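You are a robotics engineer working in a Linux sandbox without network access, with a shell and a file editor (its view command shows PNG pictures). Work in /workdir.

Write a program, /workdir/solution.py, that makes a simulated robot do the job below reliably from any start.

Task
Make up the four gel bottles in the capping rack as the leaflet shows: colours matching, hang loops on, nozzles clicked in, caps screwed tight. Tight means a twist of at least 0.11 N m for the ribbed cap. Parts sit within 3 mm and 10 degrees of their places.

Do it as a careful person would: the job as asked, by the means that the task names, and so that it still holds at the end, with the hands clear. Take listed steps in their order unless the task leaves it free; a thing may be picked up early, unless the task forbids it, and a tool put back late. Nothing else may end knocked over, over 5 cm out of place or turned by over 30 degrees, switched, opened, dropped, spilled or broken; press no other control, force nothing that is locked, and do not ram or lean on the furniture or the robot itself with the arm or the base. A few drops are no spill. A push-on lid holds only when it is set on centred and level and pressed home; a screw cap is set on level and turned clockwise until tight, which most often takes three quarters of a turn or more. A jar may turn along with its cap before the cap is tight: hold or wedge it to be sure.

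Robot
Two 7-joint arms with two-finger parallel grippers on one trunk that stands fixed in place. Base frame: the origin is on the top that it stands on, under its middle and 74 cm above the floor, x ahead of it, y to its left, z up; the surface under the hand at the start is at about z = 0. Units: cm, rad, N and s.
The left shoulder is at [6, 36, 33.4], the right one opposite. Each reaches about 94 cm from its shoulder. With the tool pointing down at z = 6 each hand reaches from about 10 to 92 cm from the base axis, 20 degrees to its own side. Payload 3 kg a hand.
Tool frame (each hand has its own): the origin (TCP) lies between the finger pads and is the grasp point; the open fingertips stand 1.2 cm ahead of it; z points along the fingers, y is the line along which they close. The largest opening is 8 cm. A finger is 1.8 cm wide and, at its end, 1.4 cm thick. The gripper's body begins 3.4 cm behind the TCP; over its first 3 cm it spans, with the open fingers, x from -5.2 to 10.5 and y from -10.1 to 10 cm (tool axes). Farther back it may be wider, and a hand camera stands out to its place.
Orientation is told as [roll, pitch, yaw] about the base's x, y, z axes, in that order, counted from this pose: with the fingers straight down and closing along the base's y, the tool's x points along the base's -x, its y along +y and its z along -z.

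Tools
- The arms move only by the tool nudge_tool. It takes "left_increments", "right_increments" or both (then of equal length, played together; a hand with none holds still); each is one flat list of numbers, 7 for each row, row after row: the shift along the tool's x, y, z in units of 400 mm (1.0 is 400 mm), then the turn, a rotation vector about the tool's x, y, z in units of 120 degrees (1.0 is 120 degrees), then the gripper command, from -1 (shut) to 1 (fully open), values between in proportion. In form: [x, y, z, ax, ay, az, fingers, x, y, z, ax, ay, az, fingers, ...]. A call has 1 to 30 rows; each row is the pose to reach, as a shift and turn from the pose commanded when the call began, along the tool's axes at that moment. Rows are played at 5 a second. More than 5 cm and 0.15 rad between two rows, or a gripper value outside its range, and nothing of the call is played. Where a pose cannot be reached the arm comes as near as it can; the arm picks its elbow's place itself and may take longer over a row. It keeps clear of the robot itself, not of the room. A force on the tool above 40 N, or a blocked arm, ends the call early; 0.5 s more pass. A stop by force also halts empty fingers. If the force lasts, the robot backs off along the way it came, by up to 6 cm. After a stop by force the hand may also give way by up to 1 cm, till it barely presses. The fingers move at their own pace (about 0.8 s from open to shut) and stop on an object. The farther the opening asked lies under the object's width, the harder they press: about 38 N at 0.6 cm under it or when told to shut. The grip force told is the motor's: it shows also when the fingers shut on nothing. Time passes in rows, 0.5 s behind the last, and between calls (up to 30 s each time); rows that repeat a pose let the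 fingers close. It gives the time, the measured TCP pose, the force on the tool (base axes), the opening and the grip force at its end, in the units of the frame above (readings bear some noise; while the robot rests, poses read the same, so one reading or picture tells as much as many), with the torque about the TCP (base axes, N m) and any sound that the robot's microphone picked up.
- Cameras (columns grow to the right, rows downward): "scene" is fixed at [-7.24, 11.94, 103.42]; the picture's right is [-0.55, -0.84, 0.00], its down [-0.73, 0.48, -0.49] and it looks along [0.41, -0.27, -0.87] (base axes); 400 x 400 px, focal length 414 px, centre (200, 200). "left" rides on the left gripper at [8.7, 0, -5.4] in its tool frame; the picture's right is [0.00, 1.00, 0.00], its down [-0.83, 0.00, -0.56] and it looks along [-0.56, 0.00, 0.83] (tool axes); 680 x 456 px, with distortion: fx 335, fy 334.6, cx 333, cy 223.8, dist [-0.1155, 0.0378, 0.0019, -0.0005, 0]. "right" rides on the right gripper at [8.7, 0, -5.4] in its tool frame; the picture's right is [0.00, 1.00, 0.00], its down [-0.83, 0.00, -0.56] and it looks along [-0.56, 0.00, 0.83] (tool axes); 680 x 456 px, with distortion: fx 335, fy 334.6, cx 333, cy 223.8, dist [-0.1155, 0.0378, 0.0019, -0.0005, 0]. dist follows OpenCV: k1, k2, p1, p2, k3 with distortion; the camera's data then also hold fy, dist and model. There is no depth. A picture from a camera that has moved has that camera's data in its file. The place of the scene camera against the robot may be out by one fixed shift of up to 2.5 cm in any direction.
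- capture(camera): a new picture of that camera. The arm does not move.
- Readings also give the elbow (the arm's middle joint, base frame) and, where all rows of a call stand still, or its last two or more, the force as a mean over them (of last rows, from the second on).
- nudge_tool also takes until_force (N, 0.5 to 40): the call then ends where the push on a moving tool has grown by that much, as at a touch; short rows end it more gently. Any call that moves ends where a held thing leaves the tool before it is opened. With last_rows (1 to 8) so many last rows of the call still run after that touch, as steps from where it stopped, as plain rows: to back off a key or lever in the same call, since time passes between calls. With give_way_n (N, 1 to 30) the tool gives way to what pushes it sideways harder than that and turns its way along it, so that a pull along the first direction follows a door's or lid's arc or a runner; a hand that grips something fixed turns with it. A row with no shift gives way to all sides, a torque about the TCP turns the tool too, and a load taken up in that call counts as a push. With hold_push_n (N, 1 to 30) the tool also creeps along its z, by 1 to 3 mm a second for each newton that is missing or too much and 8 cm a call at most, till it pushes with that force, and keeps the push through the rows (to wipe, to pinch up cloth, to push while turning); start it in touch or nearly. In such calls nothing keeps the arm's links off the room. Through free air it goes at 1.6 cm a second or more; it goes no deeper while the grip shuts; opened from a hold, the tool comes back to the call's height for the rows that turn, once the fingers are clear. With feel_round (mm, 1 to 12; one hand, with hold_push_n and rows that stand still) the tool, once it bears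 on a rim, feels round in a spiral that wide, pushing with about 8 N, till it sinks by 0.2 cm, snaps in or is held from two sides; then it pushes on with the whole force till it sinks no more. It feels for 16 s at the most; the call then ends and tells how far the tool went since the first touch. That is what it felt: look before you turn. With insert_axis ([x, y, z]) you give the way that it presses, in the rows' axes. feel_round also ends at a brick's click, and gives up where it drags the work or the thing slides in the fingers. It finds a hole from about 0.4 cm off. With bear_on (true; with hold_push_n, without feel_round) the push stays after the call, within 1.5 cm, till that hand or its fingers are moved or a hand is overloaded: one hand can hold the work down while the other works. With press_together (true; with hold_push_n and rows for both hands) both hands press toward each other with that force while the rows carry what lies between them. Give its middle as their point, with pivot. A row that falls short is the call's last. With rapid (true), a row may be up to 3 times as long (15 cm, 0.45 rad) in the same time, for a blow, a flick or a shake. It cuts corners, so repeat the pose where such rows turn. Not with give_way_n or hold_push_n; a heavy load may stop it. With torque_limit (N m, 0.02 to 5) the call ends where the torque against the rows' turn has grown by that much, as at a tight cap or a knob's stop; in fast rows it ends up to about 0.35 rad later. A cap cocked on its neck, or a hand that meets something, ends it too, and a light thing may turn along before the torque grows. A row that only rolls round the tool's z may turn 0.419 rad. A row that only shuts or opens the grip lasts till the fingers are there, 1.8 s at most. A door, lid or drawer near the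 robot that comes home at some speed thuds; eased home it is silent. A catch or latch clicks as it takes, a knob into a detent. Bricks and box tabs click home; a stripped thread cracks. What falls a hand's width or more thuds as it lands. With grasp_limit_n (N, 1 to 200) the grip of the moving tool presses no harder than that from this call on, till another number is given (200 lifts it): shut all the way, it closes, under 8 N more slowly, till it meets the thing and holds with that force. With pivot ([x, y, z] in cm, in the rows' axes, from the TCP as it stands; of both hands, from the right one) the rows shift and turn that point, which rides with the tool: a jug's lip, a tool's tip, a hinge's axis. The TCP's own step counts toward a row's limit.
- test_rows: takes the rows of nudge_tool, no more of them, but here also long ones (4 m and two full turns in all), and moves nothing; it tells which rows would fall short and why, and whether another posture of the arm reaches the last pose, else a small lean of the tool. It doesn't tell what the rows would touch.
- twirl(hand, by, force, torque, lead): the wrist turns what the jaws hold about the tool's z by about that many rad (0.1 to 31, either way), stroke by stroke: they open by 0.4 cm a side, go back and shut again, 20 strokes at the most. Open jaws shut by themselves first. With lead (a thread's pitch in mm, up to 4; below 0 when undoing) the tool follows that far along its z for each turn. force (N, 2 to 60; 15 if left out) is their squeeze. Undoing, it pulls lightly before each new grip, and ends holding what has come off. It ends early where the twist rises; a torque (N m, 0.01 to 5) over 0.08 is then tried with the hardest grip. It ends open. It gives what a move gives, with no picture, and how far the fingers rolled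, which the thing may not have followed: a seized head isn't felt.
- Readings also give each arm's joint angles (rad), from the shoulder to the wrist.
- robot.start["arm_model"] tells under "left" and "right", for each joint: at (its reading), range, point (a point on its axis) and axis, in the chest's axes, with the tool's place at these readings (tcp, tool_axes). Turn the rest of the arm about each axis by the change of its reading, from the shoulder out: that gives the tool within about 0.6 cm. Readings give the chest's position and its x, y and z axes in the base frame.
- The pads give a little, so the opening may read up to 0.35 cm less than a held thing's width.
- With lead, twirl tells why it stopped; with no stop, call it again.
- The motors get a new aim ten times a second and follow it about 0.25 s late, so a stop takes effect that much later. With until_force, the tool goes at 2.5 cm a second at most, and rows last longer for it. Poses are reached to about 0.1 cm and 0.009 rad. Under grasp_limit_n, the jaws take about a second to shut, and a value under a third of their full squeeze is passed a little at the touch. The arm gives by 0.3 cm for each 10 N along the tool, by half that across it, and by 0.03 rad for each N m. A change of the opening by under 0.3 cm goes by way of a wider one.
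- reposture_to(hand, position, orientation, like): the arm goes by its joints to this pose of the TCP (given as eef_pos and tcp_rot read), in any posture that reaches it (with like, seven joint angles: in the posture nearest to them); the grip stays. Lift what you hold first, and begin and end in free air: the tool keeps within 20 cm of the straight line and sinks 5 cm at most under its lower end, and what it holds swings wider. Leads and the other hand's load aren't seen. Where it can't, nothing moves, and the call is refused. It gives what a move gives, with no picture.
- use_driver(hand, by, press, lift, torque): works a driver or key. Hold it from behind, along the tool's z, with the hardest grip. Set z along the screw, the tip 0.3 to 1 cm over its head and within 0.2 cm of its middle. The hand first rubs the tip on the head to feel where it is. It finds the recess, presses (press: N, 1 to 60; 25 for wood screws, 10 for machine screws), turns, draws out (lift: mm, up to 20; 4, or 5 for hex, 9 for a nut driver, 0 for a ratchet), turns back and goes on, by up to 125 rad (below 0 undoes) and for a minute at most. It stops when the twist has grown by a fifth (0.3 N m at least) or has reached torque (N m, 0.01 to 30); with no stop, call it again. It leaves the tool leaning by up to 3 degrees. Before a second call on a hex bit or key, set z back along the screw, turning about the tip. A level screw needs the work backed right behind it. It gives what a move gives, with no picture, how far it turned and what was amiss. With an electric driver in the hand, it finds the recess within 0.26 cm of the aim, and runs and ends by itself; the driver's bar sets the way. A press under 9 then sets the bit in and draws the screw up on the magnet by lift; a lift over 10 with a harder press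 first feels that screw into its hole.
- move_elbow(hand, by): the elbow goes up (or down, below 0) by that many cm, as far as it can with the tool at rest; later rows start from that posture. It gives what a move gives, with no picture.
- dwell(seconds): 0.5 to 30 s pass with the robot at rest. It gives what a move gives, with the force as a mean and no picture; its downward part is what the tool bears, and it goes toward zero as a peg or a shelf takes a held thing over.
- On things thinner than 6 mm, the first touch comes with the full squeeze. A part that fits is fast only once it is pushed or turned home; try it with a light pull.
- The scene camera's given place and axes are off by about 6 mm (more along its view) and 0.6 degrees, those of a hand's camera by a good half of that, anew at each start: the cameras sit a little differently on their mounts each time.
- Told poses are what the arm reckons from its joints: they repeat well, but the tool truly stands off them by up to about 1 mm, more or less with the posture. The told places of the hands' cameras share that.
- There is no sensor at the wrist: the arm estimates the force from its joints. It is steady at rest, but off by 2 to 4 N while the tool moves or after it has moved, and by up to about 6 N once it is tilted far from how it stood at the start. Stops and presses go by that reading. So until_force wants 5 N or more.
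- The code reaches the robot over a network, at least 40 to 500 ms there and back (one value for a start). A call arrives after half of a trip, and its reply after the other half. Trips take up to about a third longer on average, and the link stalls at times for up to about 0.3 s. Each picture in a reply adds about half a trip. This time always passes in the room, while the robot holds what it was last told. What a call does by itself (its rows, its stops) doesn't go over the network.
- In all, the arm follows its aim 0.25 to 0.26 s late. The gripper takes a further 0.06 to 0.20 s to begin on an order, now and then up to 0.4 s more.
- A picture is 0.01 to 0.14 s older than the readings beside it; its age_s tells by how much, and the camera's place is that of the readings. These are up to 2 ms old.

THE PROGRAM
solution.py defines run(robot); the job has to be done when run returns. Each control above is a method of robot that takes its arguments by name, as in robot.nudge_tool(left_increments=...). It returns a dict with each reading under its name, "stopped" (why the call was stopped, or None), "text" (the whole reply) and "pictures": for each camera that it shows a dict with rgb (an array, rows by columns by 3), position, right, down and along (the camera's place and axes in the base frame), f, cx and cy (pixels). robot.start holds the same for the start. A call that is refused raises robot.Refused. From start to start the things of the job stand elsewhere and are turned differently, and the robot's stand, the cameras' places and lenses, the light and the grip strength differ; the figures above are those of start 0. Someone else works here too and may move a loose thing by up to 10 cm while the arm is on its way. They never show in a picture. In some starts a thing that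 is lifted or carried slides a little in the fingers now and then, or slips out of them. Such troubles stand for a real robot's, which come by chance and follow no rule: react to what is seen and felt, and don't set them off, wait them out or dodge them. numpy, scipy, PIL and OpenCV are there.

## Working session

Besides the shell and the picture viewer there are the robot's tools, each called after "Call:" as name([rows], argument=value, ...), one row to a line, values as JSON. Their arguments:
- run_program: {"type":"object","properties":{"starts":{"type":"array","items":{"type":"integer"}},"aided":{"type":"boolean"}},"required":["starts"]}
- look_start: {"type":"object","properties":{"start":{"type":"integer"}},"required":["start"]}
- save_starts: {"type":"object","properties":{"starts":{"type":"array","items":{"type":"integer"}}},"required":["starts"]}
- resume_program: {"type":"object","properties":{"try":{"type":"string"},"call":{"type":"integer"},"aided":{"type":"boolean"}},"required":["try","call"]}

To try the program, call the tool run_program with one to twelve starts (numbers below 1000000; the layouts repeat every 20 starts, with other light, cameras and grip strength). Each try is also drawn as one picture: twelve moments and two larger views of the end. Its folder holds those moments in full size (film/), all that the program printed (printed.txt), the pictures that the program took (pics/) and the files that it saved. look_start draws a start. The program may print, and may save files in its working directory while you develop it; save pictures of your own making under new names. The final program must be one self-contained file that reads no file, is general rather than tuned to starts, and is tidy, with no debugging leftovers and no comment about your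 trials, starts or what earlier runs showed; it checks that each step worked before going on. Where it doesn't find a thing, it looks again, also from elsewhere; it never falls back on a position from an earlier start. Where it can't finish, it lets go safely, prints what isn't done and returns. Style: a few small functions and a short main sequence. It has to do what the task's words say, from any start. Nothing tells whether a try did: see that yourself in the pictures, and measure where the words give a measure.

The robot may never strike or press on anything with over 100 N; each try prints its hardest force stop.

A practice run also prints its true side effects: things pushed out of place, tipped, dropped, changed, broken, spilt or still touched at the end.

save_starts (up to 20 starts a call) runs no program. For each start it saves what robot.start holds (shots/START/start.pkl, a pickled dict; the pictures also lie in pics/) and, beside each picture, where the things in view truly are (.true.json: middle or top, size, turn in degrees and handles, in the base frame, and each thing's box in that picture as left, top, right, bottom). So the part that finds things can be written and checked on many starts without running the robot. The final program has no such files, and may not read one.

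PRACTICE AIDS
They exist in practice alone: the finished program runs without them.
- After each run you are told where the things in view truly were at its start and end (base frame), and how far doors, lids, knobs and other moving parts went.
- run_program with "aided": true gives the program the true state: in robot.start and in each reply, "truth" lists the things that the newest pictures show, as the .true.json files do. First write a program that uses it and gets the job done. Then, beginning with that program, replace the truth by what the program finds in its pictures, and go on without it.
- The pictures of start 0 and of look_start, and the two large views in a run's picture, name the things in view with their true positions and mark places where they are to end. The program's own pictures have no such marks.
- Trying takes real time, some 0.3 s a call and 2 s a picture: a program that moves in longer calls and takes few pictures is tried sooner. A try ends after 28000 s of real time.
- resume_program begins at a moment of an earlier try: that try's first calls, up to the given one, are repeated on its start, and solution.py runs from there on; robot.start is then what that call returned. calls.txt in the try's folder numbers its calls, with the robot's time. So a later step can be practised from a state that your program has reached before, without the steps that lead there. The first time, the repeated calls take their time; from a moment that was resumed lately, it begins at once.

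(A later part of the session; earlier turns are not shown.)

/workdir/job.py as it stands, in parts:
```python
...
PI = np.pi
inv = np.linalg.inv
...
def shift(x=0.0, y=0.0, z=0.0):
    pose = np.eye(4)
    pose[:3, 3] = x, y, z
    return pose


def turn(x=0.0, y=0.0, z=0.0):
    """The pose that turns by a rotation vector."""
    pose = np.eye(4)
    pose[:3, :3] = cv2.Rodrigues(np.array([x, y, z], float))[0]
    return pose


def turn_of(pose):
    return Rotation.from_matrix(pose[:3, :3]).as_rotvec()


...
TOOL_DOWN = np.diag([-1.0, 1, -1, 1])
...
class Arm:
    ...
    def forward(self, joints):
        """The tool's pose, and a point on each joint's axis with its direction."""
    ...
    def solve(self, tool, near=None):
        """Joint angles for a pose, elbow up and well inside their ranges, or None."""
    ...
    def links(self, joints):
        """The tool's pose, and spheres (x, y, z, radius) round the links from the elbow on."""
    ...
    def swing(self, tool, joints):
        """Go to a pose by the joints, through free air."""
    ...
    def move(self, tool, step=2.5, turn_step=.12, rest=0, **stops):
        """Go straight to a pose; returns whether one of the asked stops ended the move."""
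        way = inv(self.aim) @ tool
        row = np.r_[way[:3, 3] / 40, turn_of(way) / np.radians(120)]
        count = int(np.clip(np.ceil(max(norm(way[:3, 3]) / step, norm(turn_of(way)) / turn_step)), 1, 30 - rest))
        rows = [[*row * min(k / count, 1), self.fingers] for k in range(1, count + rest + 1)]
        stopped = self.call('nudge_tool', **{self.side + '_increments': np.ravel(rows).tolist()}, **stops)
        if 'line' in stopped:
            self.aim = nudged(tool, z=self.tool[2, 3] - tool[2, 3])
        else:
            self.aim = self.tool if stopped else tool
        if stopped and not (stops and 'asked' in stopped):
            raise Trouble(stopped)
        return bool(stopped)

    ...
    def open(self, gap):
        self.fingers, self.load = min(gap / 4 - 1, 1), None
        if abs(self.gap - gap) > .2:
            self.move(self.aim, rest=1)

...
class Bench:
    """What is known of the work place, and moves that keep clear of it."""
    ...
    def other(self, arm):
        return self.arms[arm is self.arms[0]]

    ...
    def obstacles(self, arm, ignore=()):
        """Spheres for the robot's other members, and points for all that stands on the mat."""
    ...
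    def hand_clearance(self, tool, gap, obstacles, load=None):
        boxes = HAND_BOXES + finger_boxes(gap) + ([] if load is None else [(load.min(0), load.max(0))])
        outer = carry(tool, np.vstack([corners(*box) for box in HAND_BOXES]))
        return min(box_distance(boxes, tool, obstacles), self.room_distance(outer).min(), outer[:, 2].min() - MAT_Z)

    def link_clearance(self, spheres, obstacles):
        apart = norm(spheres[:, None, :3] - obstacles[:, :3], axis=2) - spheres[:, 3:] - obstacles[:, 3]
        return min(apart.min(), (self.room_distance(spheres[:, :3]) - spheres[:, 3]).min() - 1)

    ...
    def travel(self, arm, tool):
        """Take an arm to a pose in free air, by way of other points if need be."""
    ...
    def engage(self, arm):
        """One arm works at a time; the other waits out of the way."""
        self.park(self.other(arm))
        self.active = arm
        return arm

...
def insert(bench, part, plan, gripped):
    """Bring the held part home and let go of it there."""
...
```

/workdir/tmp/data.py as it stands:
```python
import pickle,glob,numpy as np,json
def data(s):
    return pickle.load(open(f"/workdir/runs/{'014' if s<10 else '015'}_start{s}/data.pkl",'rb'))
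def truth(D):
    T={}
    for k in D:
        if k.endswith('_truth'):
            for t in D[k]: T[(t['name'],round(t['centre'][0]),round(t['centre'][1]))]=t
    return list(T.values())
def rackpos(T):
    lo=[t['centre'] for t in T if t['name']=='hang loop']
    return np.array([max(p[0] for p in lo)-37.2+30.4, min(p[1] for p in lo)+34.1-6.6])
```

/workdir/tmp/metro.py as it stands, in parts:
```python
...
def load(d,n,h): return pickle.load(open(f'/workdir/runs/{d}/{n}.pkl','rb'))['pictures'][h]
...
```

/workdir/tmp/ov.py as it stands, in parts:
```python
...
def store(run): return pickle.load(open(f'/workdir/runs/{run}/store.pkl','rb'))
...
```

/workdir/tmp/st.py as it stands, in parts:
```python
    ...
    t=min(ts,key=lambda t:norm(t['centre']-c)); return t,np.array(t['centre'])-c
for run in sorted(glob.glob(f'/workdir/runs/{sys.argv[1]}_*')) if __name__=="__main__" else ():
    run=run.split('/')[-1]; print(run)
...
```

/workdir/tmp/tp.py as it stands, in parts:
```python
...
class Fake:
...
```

```bash
cd /workdir; cp solution.py tmp/devsol.py; cat > solution.py <<'E'
import sys; sys.path.insert(0,'/workdir')
import pickle, numpy as np
from job import *
def run(robot):
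    b=Bench(robot); rng=np.random.default_rng(int(robot.start['left_eef_pos'][0]*100)); out=[]
    log=open('log.txt','w')
    for arm in b.arms:
        b.engage(arm); sg=arm.sign
        hub=shift(36,-4*sg,22)@TOOL_DOWN
        b.travel(arm,hub); n=0
        while n<70:
            if n%2: t=shift(rng.uniform(14,28),-sg*rng.uniform(14,42),14)
            else: t=shift(rng.uniform(13,22),-sg*rng.uniform(-12,14),14)
            t=t@turn(z=rng.uniform(-PI,PI))@turn(y=rng.choice([0,.15,-.15,.3,-.3,.45]))@TOOL_DOWN
            q=arm.solve(t)
            if q is None: continue
            obs=b.obstacles(arm); lc=b.link_clearance(arm.links(q)[1],obs); hc=b.hand_clearance(t,8,obs)
            if not -4<min(lc,hc)<3: continue
            n+=1; q0=arm.joints
            way=inv(arm.aim)@t
            rows=[[*np.r_[way[:3,3]/40,turn_of(way)/np.radians(120)]*k,1] for k in (.25,.5,.75,1)]
            txt=robot.test_rows(**{arm.side+'_increments':np.ravel(rows).tolist()})['text']
            try: arm.swing(t,q); ok='ok'; qq=arm.joints
            except Trouble as e: ok=str(e); qq=None
            out.append((arm.side,t,q,q0,b.other(arm).joints,ok,qq))
            print(arm.side,t[:3,3].round(1),q.round(2),'link %.1f hand %.1f'%(lc,hc),ok,None if qq is None else abs(qq-q).max().round(2),'||',txt[:300].replace('\n',' '),file=log,flush=True)
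            if qq is not None:
                try: arm.swing(hub,arm.solve(hub))
                except Trouble as e: print('back',e,file=log)
    pickle.dump(out,open('out.pkl','wb'))
E
```

```text
(no output)
```

Call:
run_program(starts=[4,8])

```text
start 4: the program crashed; ended at 338 s after 198 calls; force stops 0; side effects: none; picture: runs/021_start4/film.png
truly, at the start (base frame, cm): open mint bottle middle [20.1, -9.8, 4.0], turned -84.0 degrees; hang loop middle [30.7, -34.1, 1.6], turned 0.0 degrees; open lemon bottle middle [22.0, -2.3, 4.0], turned -63.0 degrees; hang loop middle [37.2, -34.1, 1.6], turned 0.0 degrees; open rose bottle middle [45.3, -9.7, 4.0], turned 61.0 degrees; hang loop middle [36.2, -27.1, 1.6], turned 0.0 degrees; open lavender bottle middle [36.4, 11.7, 4.0], turned -64.0 degrees; hang loop middle [29.7, -27.1, 1.6], turned 0.0 degrees; dropper nozzle middle [50.6, -23.9, 1.6], turned -53.0 degrees; ribbed cap middle [47.2, -17.1, 2.1], turned 96.0 degrees; ribbed cap middle [28.0, -38.7, 2.1], turned -105.0 degrees; dropper nozzle middle [40.7, -1.2, 1.6], turned 70.0 degrees; ribbed cap middle [41.9, 3.0, 2.1], turned -138.0 degrees; dropper nozzle middle [48.7, 17.3, 1.6], turned 94.0 degrees; ribbed cap middle [24.5, -34.2, 2.1], turned 124.0 degrees; bottling leaflet middle [64.6, -6.0, 13.3], turned -90.0 degrees
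truly, at the end (base frame, cm): open mint bottle middle [20.1, -9.8, 4.0], turned -84.0 degrees; hang loop middle [30.7, -34.1, 1.6], turned 0.0 degrees; open lemon bottle middle [22.0, -2.3, 4.0], turned -63.0 degrees; hang loop middle [37.2, -34.1, 1.6], turned 0.0 degrees; open rose bottle middle [45.3, -9.7, 4.0], turned 61.0 degrees; hang loop middle [36.2, -27.1, 1.6], turned 0.0 degrees; open lavender bottle middle [36.4, 11.7, 4.0], turned -64.0 degrees; hang loop middle [29.7, -27.1, 1.6], turned 0.0 degrees; dropper nozzle middle [50.6, -23.9, 1.6], turned -53.0 degrees; ribbed cap middle [47.2, -17.1, 2.1], turned 96.0 degrees; dropper nozzle middle [23.5, 8.0, 1.6], turned 30.0 degrees; ribbed cap middle [28.0, -38.7, 2.1], turned -105.0 degrees; dropper nozzle middle [40.7, -1.2, 1.6], turned 70.0 degrees; ribbed cap middle [41.9, 3.0, 2.1], turned -138.0 degrees; dropper nozzle middle [48.7, 17.3, 1.6], turned 94.0 degrees; ribbed cap middle [24.5, -34.2, 2.1], turned 124.0 degrees
Traceback (most recent call last):
  File "solution.py", line 10, in run
    b.travel(arm,hub); n=0
    ~~~~~~~~^^^^^^^^^
  File "/workdir/job.py", line 656, in travel
    raise Trouble(f'the {arm.side} arm has no clear way to {tool[:3, 3].round(1)}')
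job.Trouble: the left arm has no clear way to [36. -4. 22.]

start 8: the program crashed; ended at 487 s after 205 calls; force stops 0; side effects: none; picture: runs/021_start8/film.png
truly, at the start (base frame, cm): open mint bottle middle [47.8, -5.5, 4.0], turned -71.0 degrees; hang loop middle [30.7, -34.1, 1.6], turned 0.0 degrees; open lemon bottle middle [50.3, 4.2, 4.0], turned 143.0 degrees; hang loop middle [37.2, -34.1, 1.6], turned 0.0 degrees; open rose bottle middle [23.9, 15.0, 4.0], turned -27.0 degrees; hang loop middle [36.2, -27.1, 1.6], turned 0.0 degrees; open lavender bottle middle [19.0, -0.4, 4.0], turned 45.0 degrees; hang loop middle [29.7, -27.1, 1.6], turned 0.0 degrees; dropper nozzle middle [34.2, 27.0, 1.6], turned -26.0 degrees; ribbed cap middle [38.3, -7.1, 2.1], turned -23.0 degrees; dropper nozzle middle [25.6, 22.6, 1.6], turned -120.0 degrees; ribbed cap middle [24.8, -29.1, 2.1], turned -147.0 degrees; dropper nozzle middle [31.8, 22.9, 1.6], turned -5.0 degrees; ribbed cap middle [30.7, -43.4, 2.1], turned -162.0 degrees; dropper nozzle middle [23.0, -11.2, 1.6], turned 33.0 degrees; ribbed cap middle [49.3, -27.3, 2.1], turned -108.0 degrees
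truly, at the end (base frame, cm): open mint bottle middle [47.8, -5.5, 4.0], turned -71.0 degrees; hang loop middle [30.7, -34.1, 1.6], turned 0.0 degrees; open lemon bottle middle [50.3, 4.2, 4.0], turned 143.0 degrees; hang loop middle [37.2, -34.1, 1.6], turned 0.0 degrees; open rose bottle middle [23.9, 15.0, 4.0], turned -27.0 degrees; hang loop middle [36.2, -27.1, 1.6], turned 0.0 degrees; open lavender bottle middle [19.0, -0.4, 4.0], turned 45.0 degrees; hang loop middle [29.7, -27.1, 1.6], turned 0.0 degrees; dropper nozzle middle [34.2, 27.0, 1.6], turned -26.0 degrees; ribbed cap middle [38.3, -7.1, 2.1], turned -23.0 degrees; dropper nozzle middle [25.6, 22.6, 1.6], turned -120.0 degrees; ribbed cap middle [24.8, -29.1, 2.1], turned -147.0 degrees; dropper nozzle middle [31.8, 22.9, 1.6], turned -5.0 degrees; ribbed cap middle [30.7, -43.4, 2.1], turned -162.0 degrees; dropper nozzle middle [23.0, -11.2, 1.6], turned 33.0 degrees; ribbed cap middle [49.3, -27.3, 2.1], turned -108.0 degrees
Traceback (most recent call last):
  File "solution.py", line 10, in run
    b.travel(arm,hub); n=0
    ~~~~~~~~^^^^^^^^^
  File "/workdir/job.py", line 656, in travel
    raise Trouble(f'the {arm.side} arm has no clear way to {tool[:3, 3].round(1)}')
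job.Trouble: the left arm has no clear way to [36. -4. 22.]
```

```bash
cd /workdir; cp tmp/devsol.py solution.py; head -3 runs/021_start4/log.txt | cut -c1-450; cat runs/021_start*/log.txt | sed 's/||.*//; s/the right arm refused a move: //; s/\[[^]]*\] link/link/' | awk '{print}' | grep -o "link.*" | sort -k2 -n | awk '{printf "%s/%s:%s  ", $2,$4,($5=="ok"?"ok"($6>0.12?$6:""):"NO")}'; echo; grep -h -o "||.*" runs/021_start*/log.txt | sed 's/[0-9.]\+/N/g' | sort | uniq -c | sort -rn | head -8 | cut -c1-330; tail -n2 runs/021_start*/log.txt | cut -c1-200
```

```text
right [13.7  0.  14. ] [ 1.36 -0.13  0.    2.83  0.    0.45  0.79] link -1.4 hand 1.8 ok 0.06 || every row is in reach
right [18.2 21.8 14. ] [ 1.34  0.39  0.    2.08  0.24  0.67 -1.64] link 0.6 hand 5.4 ok 0.04 || every row is in reach
right [17.2  6.3 14. ] [1.3  0.08 0.   2.51 0.08 0.69 0.3 ] link -0.2 hand 6.2 ok 0.13 || every row is in reach
-3.9/4.7:ok  -3.9/6.4:NO  -3.8/-1.8:NO  -3.8/3.9:NO  -3.7/1.1:NO  -3.7/1.9:NO  -3.7/3.0:ok  -3.5/2.6:ok0.18  -3.3/1.1:NO  -3.2/-0.4:ok  -3.1/-2.7:NO  -3.1/2.4:NO  -3.1/4.0:NO  -3.1/4.0:ok  -3.1/4.1:ok0.13  -3.1/8.5:NO  -3.0/0.9:NO  -3.0/2.3:ok0.29  -2.9/6.9:ok0.34  -2.8/0.9:NO  -2.8/1.8:NO  -2.8/5.2:ok  -2.8/5.8:ok  -2.7/1.6:ok0.18  -2.7/3.1:NO  -2.7/3.6:NO  -2.7/4.0:ok  -2.7/6.1:ok  -2.6/1.0:ok  -2.5/-1.6:NO  -2.5/0.6:NO  -2.5/3.5:ok  -2.5/6.3:ok  -2.4/2.7:ok  -2.4/7.7:ok  -2.3/0.7:NO  -2.3/3.8:ok  -2.3/6.9:ok  -2.3/8.0:ok0.26  -2.2/-2.0:ok  -2.2/-2.1:ok  -2.2/4.0:NO  -2.2/5.1:NO  -2.2/5.7:ok  -2.1/-2.6:NO  -2.1/2.3:ok  -2.1/5.1:ok  -2.0/-3.5:NO  -2.0/4.4:ok  -2.0/5.3:ok0.14  -1.9/-1.0:NO  -1.8/5.1:ok  -1.7/4.6:ok0.28  -1.7/8.0:ok  -1.5/1.2:ok  -1.5/2.1:ok  -1.4/0.1:ok  -1.4/1.8:ok  -1.4/2.8:ok  -1.4/4.9:NO  -1.4/8.1:ok  -1.3/3.2:ok  -1.3/7.5:NO  -1.2/1.4:NO  -1.2/5.1:ok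  -1.2/7.5:ok  -1.1/1.0:NO  -0.9/1.6:ok  -0.9/4.3:ok0.16  -0.9/4.9:ok0.15  -0.9/5.9:ok  -0.8/8.0:ok  -0.7/4.5:ok  -0.7/6.2:ok  -0.7/7.1:ok  -0.7/7.2:ok  -0.5/1.1:ok  -0.5/3.4:ok  -0.4/1.3:ok  -0.4/3.2:ok  -0.4/3.6:ok  -0.3/2.9:ok0.13  -0.3/7.1:ok  -0.2/1.5:ok  -0.2/2.1:ok  -0.2/4.8:ok  -0.2/5.1:ok  -0.2/6.2:ok0.13  -0.1/3.8:ok  -0.1/5.7:ok  -0.0/3.7:ok0.16  0.0/3.9:ok  0.0/4.3:ok  0.0/6.9:ok  0.1/4.1:ok  0.1/7.1:ok  0.2/4.7:ok  0.2/9.0:ok  0.2/9.0:ok0.2  0.3/4.8:ok  0.4/4.2:ok  0.4/6.7:ok  0.5/4.6:ok0.16  0.6/2.6:ok  0.6/5.4:ok  0.7/2.1:ok  0.7/3.3:ok  0.7/5.8:ok  0.8/3.5:ok  0.9/9.0:ok0.23  1.0/5.5:ok  1.0/7.3:ok  1.1/3.5:ok  1.1/6.1:ok  1.1/6.5:ok  1.2/3.6:ok  1.2/6.1:ok  1.3/6.6:ok  1.3/7.2:ok  1.4/4.1:ok  1.4/6.2:ok  1.5/5.8:ok  1.6/4.8:ok  1.8/0.3:ok  1.9/5.2:ok  1.9/5.2:ok  2.0/5.3:ok  2.2/4.1:ok  2.3/4.2:ok  2.3/5.1:ok  2.3/6.0:ok0.14  2.3/9.0:ok  2.4/7.9:ok0.13  2.4/8.3:ok  2.5/2.0:ok  2.6/3.4:ok  2.7/5.2:ok  2.7/9.0:ok  2.8/5.2:ok  2.8/7.5:ok  
    100 || every row is in reach
     27 || right hand would fall short: row N, N (row N: the arm would meet the robot's body; short by N cm and N rad; another posture of the arm reaches the last pose)
      7 || right hand would fall short: row N (row N: the arm would meet the robot's body; short by N cm and N rad; another posture of the arm reaches the last pose)
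      3 || right hand would fall short: row N (row N: the arm would meet the other arm; short by N cm and N rad; no clear posture reaches the last pose from here; it does with the tool turned by [-N, N, -N] rad about the base axes)
      1 || right hand would fall short: row N, N (row N: the arm would meet the robot's body; short by N cm and N rad; no clear posture reaches the last pose from here; it does with the tool turned by [N, N, N] rad about the base axes)
      1 || right hand would fall short: row N, N (row N: the arm would meet the other arm; short by N cm and N rad; no clear posture reaches the last pose from here; it does with the tool turned by [N, N, N] rad about the base axes)
      1 || right hand would fall short: row N (row N: the arm would meet the other arm; short by N cm and N rad; another posture of the arm reaches the last pose)
==> runs/021_start4/log.txt <==
right [16.4  5.  14. ] [1.32 0.05 0.   2.55 0.02 0.69 0.06] link -1.8 hand 5.1 ok 0.11 || every row is in reach
right [22.  20.4 14. ] [ 1.31  0.33  0.    2.27  0.39  0.27 -0.71] link 0.1 hand 7.1 ok 0.04 || every row is in reach

==> runs/021_start8/log.txt <==
right [15.8 -6.8 14. ] [ 1.38 -0.14  0.    2.79 -0.4   0.88 -0.45] link -0.4 hand 3.6 ok 0.07 || every row is in reach
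right [24.5 20.1 14. ] [ 1.25  0.36  0.    2.18 -0.01  0.45  0.03] link 1.9 hand 5.2 ok 0.03 || every row is in reach
```

```bash
cd /workdir; cp runs/021_start4/solution.py solution.py; python3 - <<'E'
s=open('/workdir/solution.py').read()
s=s.replace("for arm in b.arms:","b.mat=shift(35.9,13.4,.6)\n    for arm in b.arms[1:]:").replace("if not -4<min(lc,hc)<3: continue","if not -4<min(lc,hc)<7: continue")
open('/workdir/solution.py','w').write(s)
E
python3 - <<'E'
import sys; sys.path.insert(0,'/workdir/tmp')
from data import *
for s in range(20): print(s,rackpos(truth(data(s))).round(1),end=' ')
E
```

```text
0 [30.4 -6.6] 1 [30.4 -1.6] 2 [25.4 -1.6] 3 [30.4  3.4] 4 [30.4 -6.6] 5 [30.4 -6.6] 6 [30.4  3.4] 7 [30.4  3.4] 8 [30.4 -6.6] 9 [30.4 -6.6] 10 [30.4 -1.6] 11 [25.4 -1.6] 12 [25.4 -1.6] 13 [30.4 -6.6] 14 [30.4  3.4] 15 [30.4 13.4] 16 [30.4 -6.6] 17 [30.4  3.4] 18 [25.4  3.4] 19 [25.4  8.4] 
```

Call:
run_program(starts=[15,35])

```text
start 15: the program ran to its end; ended at 371 s after 194 calls; force stops 0; side effects: none; picture: runs/022_start15/film.png
truly, at the start (base frame, cm): open mint bottle middle [21.8, 14.8, 4.0], turned 32.0 degrees; hang loop middle [30.7, -14.1, 1.6], turned 0.0 degrees; open lemon bottle middle [39.5, 44.0, 4.0], turned -60.0 degrees; hang loop middle [37.2, -14.1, 1.6], turned 0.0 degrees; open rose bottle middle [33.9, 32.9, 4.0], turned 111.0 degrees; hang loop middle [36.2, -7.1, 1.6], turned 0.0 degrees; open lavender bottle middle [51.3, 19.4, 4.0], turned 83.0 degrees; hang loop middle [29.7, -7.1, 1.6], turned 0.0 degrees; dropper nozzle middle [48.0, 25.1, 1.6], turned 75.0 degrees; ribbed cap middle [21.2, 0.6, 2.1], turned 82.0 degrees; dropper nozzle middle [41.8, 15.7, 1.6], turned -134.0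 degrees; ribbed cap middle [48.4, -6.8, 2.1], turned 54.0 degrees; dropper nozzle middle [46.8, 11.9, 1.6], turned 84.0 degrees; ribbed cap middle [39.7, 8.6, 2.1], turned 62.0 degrees; dropper nozzle middle [24.7, 45.9, 1.6], turned -123.0 degrees; ribbed cap middle [21.3, 25.6, 2.1], turned -115.0 degrees
truly, at the end (base frame, cm): open mint bottle middle [21.8, 14.8, 4.0], turned 32.0 degrees; hang loop middle [30.7, -14.1, 1.6], turned 0.0 degrees; open lemon bottle middle [39.5, 44.0, 4.0], turned -60.0 degrees; hang loop middle [37.2, -14.1, 1.6], turned 0.0 degrees; hang loop middle [36.2, -7.1, 1.6], turned 0.0 degrees; open lavender bottle middle [51.3, 19.4, 4.0], turned 83.0 degrees; hang loop middle [29.7, -7.1, 1.6], turned 0.0 degrees; dropper nozzle middle [48.0, 25.1, 1.6], turned 75.0 degrees; ribbed cap middle [21.2, 0.6, 2.1], turned 82.0 degrees; dropper nozzle middle [41.8, 15.7, 1.6], turned -134.0 degrees; ribbed cap middle [48.4, -6.8, 2.1], turned 54.0 degrees; dropper nozzle middle [46.8, 11.9, 1.6], turned 84.0 degrees; ribbed cap middle [39.7, 8.6, 2.1], turned 62.0 degrees; capping rack middle [30.4, 13.4, 1.9], turned -90.0 degrees; black work mat middle [35.9, 13.4, 1.0], turned -90.0 degrees; bottling leaflet middle [64.8, 15.3, 13.3], turned -89.0 degrees

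start 35: the program ran to its end; ended at 362 s after 194 calls; force stops 0; side effects: none; picture: runs/022_start35/film.png
truly, at the start (base frame, cm): open mint bottle middle [21.8, 14.8, 4.0], turned 32.0 degrees; hang loop middle [30.7, -14.1, 1.6], turned 0.0 degrees; open lemon bottle middle [39.5, 44.0, 4.0], turned -60.0 degrees; hang loop middle [37.2, -14.1, 1.6], turned 0.0 degrees; open rose bottle middle [33.9, 32.9, 4.0], turned 111.0 degrees; hang loop middle [36.2, -7.1, 1.6], turned 0.0 degrees; open lavender bottle middle [51.3, 19.4, 4.0], turned 83.0 degrees; hang loop middle [29.7, -7.1, 1.6], turned 0.0 degrees; dropper nozzle middle [48.0, 25.1, 1.6], turned 75.0 degrees; ribbed cap middle [21.2, 0.6, 2.1], turned 81.0 degrees; dropper nozzle middle [41.8, 15.7, 1.6], turned -134.0 degrees; ribbed cap middle [48.4, -6.8, 2.1], turned 54.0 degrees; dropper nozzle middle [46.8, 11.9, 1.6], turned 84.0 degrees; ribbed cap middle [39.7, 8.6, 2.1], turned 62.0 degrees; dropper nozzle middle [24.7, 45.9, 1.6], turned -123.0 degrees; ribbed cap middle [21.3, 25.6, 2.1], turned -115.0 degrees
truly, at the end (base frame, cm): open mint bottle middle [21.8, 14.8, 4.0], turned 32.0 degrees; hang loop middle [30.7, -14.1, 1.6], turned 0.0 degrees; open lemon bottle middle [39.5, 44.0, 4.0], turned -60.0 degrees; hang loop middle [37.2, -14.1, 1.6], turned 0.0 degrees; hang loop middle [36.2, -7.1, 1.6], turned 0.0 degrees; open lavender bottle middle [51.3, 19.4, 4.0], turned 83.0 degrees; hang loop middle [29.7, -7.1, 1.6], turned 0.0 degrees; dropper nozzle middle [48.0, 25.1, 1.6], turned 75.0 degrees; ribbed cap middle [21.2, 0.6, 2.1], turned 81.0 degrees; dropper nozzle middle [41.8, 15.7, 1.6], turned -134.0 degrees; ribbed cap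 middle [48.4, -6.8, 2.1], turned 54.0 degrees; dropper nozzle middle [46.8, 11.9, 1.6], turned 84.0 degrees; ribbed cap middle [39.7, 8.6, 2.1], turned 62.0 degrees; capping rack middle [30.4, 13.4, 1.9], turned -90.0 degrees; black work mat middle [35.9, 13.4, 1.0], turned -90.0 degrees; bottling leaflet middle [64.8, 15.3, 13.3], turned -89.0 degrees
```

```bash
cd /workdir; cp tmp/devsol.py solution.py; cd tmp; cat > sc.py <<'E'
from tp import *
import glob
for pat in ('021','022'):
 for mirror in (1,-1):
  rows=[]
  for f in glob.glob(f'/workdir/runs/{pat}_*/log.txt'):
    n=int(f.split('start')[1].split('/')[0]); b=Bench(Fake(n%20)); b.mat=shift(35.9,30,.6)
    if pat=='021': continue
    for side,t,q,q0,oq,ok,qq in pickle.load(open(f.replace('log.txt','out.pkl'),'rb')):
        arm=b.arms[side=='left']; b.other(arm).joints=oq
        tool,piv,ax=arm.forward(q); sp=arm.links(q)[1]
        if mirror<0: sp[4,:3]-=12*ax[5]; sp[5,:3]-=14*ax[5]
        obs=b.obstacles(arm)
        rows.append((min(b.link_clearance(sp,obs),b.hand_clearance(t,8,obs)),ok=='ok'))
  if rows: print(pat,mirror,' '.join(f'{c:.1f}' for c,o in sorted(rows) if not o),'| ok:',' '.join(f'{c:.1f}' for c,o in sorted(rows) if o)[:200])
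E
python3 sc.py
```

```text
022 1 -3.8 -3.8 -3.7 -3.5 -3.4 -3.4 -3.2 -3.2 -3.0 -2.8 -2.7 -2.6 -2.6 -2.5 -2.3 -2.1 -2.0 -1.8 -1.7 -1.6 -1.3 -1.3 -1.1 -1.0 -0.9 -0.6 -0.5 -0.4 -0.4 -0.2 -0.1 0.1 0.4 0.5 0.5 0.8 1.0 2.4 | ok: -1.8 -0.3 -0.2 -0.2 -0.2 -0.0 0.1 0.2 0.5 0.6 0.8 0.8 0.8 0.8 1.0 1.1 1.2 1.2 1.3 1.3 1.4 1.5 1.6 1.7 1.7 1.8 2.0 2.0 2.1 2.1 2.2 2.2 2.2 2.3 2.3 2.3 2.3 2.4 2.4 2.5 2.5 2.6 2.7 2.7 2.9 3.0 3.1 3.3 3.
022 -1 -9.0 -8.9 -8.4 -8.0 -7.7 -7.7 -7.4 -7.2 -6.9 -6.8 -6.3 -6.2 -6.2 -6.1 -5.9 -5.7 -5.7 -5.6 -5.4 -5.0 -4.9 -4.8 -4.0 -3.9 -3.8 -3.7 -3.4 -3.4 -3.4 -3.2 -2.9 -2.7 -2.6 -2.4 -2.4 -1.9 -1.7 -1.4 | ok: -5.3 -5.2 -4.2 -4.1 -3.9 -3.9 -3.8 -3.6 -3.4 -3.3 -3.3 -3.1 -3.0 -2.9 -2.7 -2.6 -2.5 -2.4 -2.3 -2.1 -2.1 -2.0 -2.0 -1.9 -1.9 -1.8 -1.8 -1.8 -1.8 -1.6 -1.6 -1.5 -1.5 -1.4 -1.4 -1.4 -1.3 -1.3 -1.3 -1.0 
```

```bash
cd /workdir; grep -h "sight.*False" runs/020_*/log.txt | head; grep -h twirl runs/020_start14/log.txt runs/020_start4/log.txt | cut -c1-200; cd tmp; cat > st3.py <<'E'
from ov import *
import glob,itertools
for run in sorted(glob.glob(f'/workdir/runs/{sys.argv[1]}_*')):
    run=run.split('/')[-1]; H={}
    for name,n,d in store(run):
        if name!='in_hand': continue
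        T=d['view']['truth']
        for t in T:
            if t['name']=='hang loop' and abs(t['centre'][2]-6.8)<.15:
                b=[u for u in T if 'bottle' in u['name'] and abs(u['centre'][1]-t['centre'][1])<1 and u['centre'][2]>4.5]
                c=[u for u in T if 'cap' in u['name'] and abs(u['centre'][1]-t['centre'][1])<1 and 8<u['centre'][2]<8.7]
                z=[u for u in T if 'nozzle' in u['name'] and abs(u['centre'][1]-t['centre'][1])<1 and 8<u['centre'][2]<8.7]
                if b:
                    e=('C' if c else 'N' if z else 'L',int(t['yaw']),int((b[0]['yaw'])%180-90)); h=H.setdefault(round(t['centre'][1]/3.3),[])
                    if not h or h[-1]!=e: h.append(e)
    for k,h in H.items(): print(run,k,' '.join(f'{a}{b}/{c}' for a,b,c in h))
E
python3 st3.py 020
```

```text
sight (0.1s): === green hang loop False
sight (0.2s): === yellow nozzle False
sight (0.1s): === pink nozzle False
  #387 t656.9 twirl l [30.35, 0.03, 9.47] rot[-0.007, 0.003, 3.12] F[0.2, -0.8, -0.9] gap 3.68 {'by': 16, 'force': 20, 'torque': 0.2, 'lead': 2.5} STOP the twist at the wrist rose to the torque asked 
  #409 t742.5 twirl r [30.41, -6.53, 9.44] rot[0.0, 0.0, 0.513] F[0.3, 0.3, 0.6] gap 3.7 {'by': 16, 'force': 20, 'torque': 0.2, 'lead': 2.5} STOP the twist at the wrist rose to the torque asked for 
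  #430 t831.3 twirl r [30.37, 6.64, 9.4] rot[-0.002, -0.005, 0.623] F[0.6, 0.4, 0.3] gap 3.7 {'by': 16, 'force': 20, 'torque': 0.2, 'lead': 2.5} STOP the twist at the wrist rose to the torque asked fo
  #300 t425.4 twirl r [30.39, -9.86, 9.53] rot[-0.007, -0.016, 0.391] F[-0.3, -0.2, 0.8] gap 3.74 {'by': 16, 'force': 20, 'torque': 0.2, 'lead': 2.5} STOP the twist at the wrist rose to the torque ask
  #325 t514.2 twirl l [30.32, 3.32, 9.53] rot[0.002, -0.002, -2.824] F[-0.2, 1.1, -0.6] gap 3.71 {'by': 16, 'force': 20, 'torque': 0.2, 'lead': 2.5} STOP the twist at the wrist rose to the torque aske
  #344 t593.7 twirl l [30.39, -3.27, 9.72] rot[-0.002, 0.0, -2.649] F[-1.0, 0.8, -1.6] gap 3.74 {'by': 16, 'force': 20, 'torque': 0.2, 'lead': 2.5} STOP the twist at the wrist rose to the torque asked
020_start14 0 L0/0 N-1/-1 C-7/-6
020_start14 -2 L-7/0 N-7/-1 C-11/-3
020_start14 2 L0/0 N-1/0 C-6/-5
020_start3 0 L-4/-4 L-4/-3 L-3/-3
020_start3 -2 L0/0 N0/0 C-4/-4
020_start3 4 L0/0 N1/-1 C-4/-5
020_start3 2 L1/-1 N1/-1 C-3/-5
020_start4 -5 L-2/0 N-2/0 L-2/0 N-2/0
020_start4 -3 L0/0 N0/0 C-4/-3 C-3/-3
020_start4 -1 L1/0 N1/0 C-2/-2
020_start4 1 L-1/1 N-2/0 C-8/-6
020_start6 -2 L-1/0 N-1/-1 C-4/-3
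020_start6 2 L0/0 N1/0 C-3/-3
020_start8 -3 L0/1 N-2/1
020_start8 -1 L-1/0 N-2/0
020_start9 -3 L0/0 N0/0 C-3/-3
020_start9 -5 L-1/0 L2/0 C-2/-3
020_start9 -1 L-8/0 N-5/0 C-8/-2
```

```bash
cd /workdir; grep -B14 "sight.*False" runs/020_*/log.txt | grep -v "^[^ ]*plan\|capture" | sed 's/runs\/020_//; s/.log.txt//; s/rot\[[^]]*\]//' | cut -c1-190 | tail -40
```

```text
start8-  #112 t183.8 nudge_ r [30.38, -16.61, 6.37]  F[0.8, 0.0, 1.2] gap 3.8   
start8-  #113 t185.5 nudge_ r [30.33, -16.64, 14.0]  F[1.5, -0.7, -2.0] gap 3.8   
start8-in_hand (0.0s): purple bottle [-0.79  0.17  0.04] share 0.50 pose [ 30.37 -16.6    1.48] yaw 90.0 zz 1.000 | true open lavender bottle [30.4, -16.5, 4.8] yaw 89.0 [3.7, 2.7, 6.8]
start8-insert (0.2s): === purple bottle at [ 30.37 -16.6    1.48] yaw 90.0 zz 1.000 | true open lavender bottle [30.4, -16.5, 4.8] yaw 89.0 [3.7, 2.7, 6.8]
start8-  #115 t189.1 repost r [32.03, -35.04, 53.01]  F[1.1, -0.1, -1.2] gap 3.8   
start8-  #116 t190.9 nudge_ l [32.01, 34.99, 53.01]  F[2.3, 0.6, 0.3] gap 3.6   
start8-  #117 t194.9 repost l [41.42, -7.39, 13.98]  F[1.2, -1.2, 0.5] gap 3.6   
start8-spot (0.0s): green hang loop [ 29.75 -34.34   1.4 ] yaw 0.0 zz 1.000
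start8:sight (0.1s): === green hang loop False
--
start9-  #330 t414.7 repost r [44.99, -15.5, 23.96]  F[0.7, 0.4, -0.2] gap 3.81   
start9-  #332 t416.8 repost r [44.95, -33.54, 23.99]  F[1.2, 0.2, 0.0] gap 3.81   
start9-  #334 t420.0 nudge_ r [44.97, -33.49, 23.98]  F[1.1, 0.1, -0.1] gap 2.62   
start9-  #335 t426.1 repost r [50.51, 14.14, 13.94]  F[0.8, 0.5, -0.7] gap 2.62   
start9-refine (0.0s): nozzle [50.5 14.   0.6] yaw 0.0 zz 1.000 share 0.73 | true dropper nozzle [50.5, 14.0, 1.6] yaw -164.0 [1.5, 1.5, 2.0]
start9-  #337 t427.8 nudge_ r [50.5, 14.03, 4.94]  F[0.6, 0.8, 0.5] gap 2.62   
start9-spot (0.0s): yellow nozzle [48.42 20.42  0.6 ] yaw 0.0 zz 1.000
start9:sight (0.2s): === yellow nozzle False
--
start9-in_hand (0.0s): yellow nozzle [-0.04  0.   -0.01] share 0.71 pose [30.28 -3.53  8.96] yaw -180.0 zz 1.000 | true dropper nozzle [30.5, -3.4, 10.0] yaw 14.0 [1.5, 1.5, 2.0]
start9-  #383 t492.9 nudge_ l [30.3, -3.56, 9.93]  F[-0.1, -0.2, 0.8] gap 1.36 {'until_force': 7} STOP stopped in row 11 (left hand): the force on the tool changed by as much as was asked; t
start9-  #384 t495.1 nudge_ l [30.25, -3.55, 9.59]  F[-0.6, 0.2, 1.4] gap 1.36 {'until_force': 12} STOP stopped in row 8 (left hand): the force on the tool changed by as much as was asked; t
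start9-  #385 t495.9 nudge_ l [30.26, -3.55, 9.59]  F[-0.5, 0.5, 1.0] gap 1.36   
start9-  #386 t497.1 nudge_ l [30.25, -3.55, 9.59]  F[-0.6, -0.1, 0.3] gap 2.55   
start9-  #387 t498.1 nudge_ l [30.18, -3.47, 14.01]  F[-0.4, -1.4, -1.0] gap 2.55   
start9-in_hand (0.0s): yellow nozzle [-0.01  0.44 -0.06] share 0.62 pose [30.26 -3.49  7.64] yaw 179.8 zz 1.000 | true dropper nozzle [30.4, -3.3, 8.6] yaw 14.0 [1.5, 1.5, 2.0]
start9-insert (0.3s): === yellow nozzle at [30.26 -3.49  7.64] yaw 179.8 zz 1.000 | true dropper nozzle [30.4, -3.3, 8.6] yaw 14.0 [1.5, 1.5, 2.0]
start9-  #389 t501.5 repost l [48.09, -22.27, 13.98]  F[-1.0, 1.3, 0.4] gap 2.55   
start9-spot (0.0s): green hang loop [39.41 -3.12  1.4 ] yaw -90.0 zz 1.000
start9-refine (0.0s): nozzle [ 48.47 -22.14   0.6 ] yaw 0.0 zz 1.000 share 0.36 | true dropper nozzle [30.4, -16.5, 8.7] yaw -41.0 [1.5, 1.5, 2.0]
start9:sight (0.1s): === pink nozzle False
```

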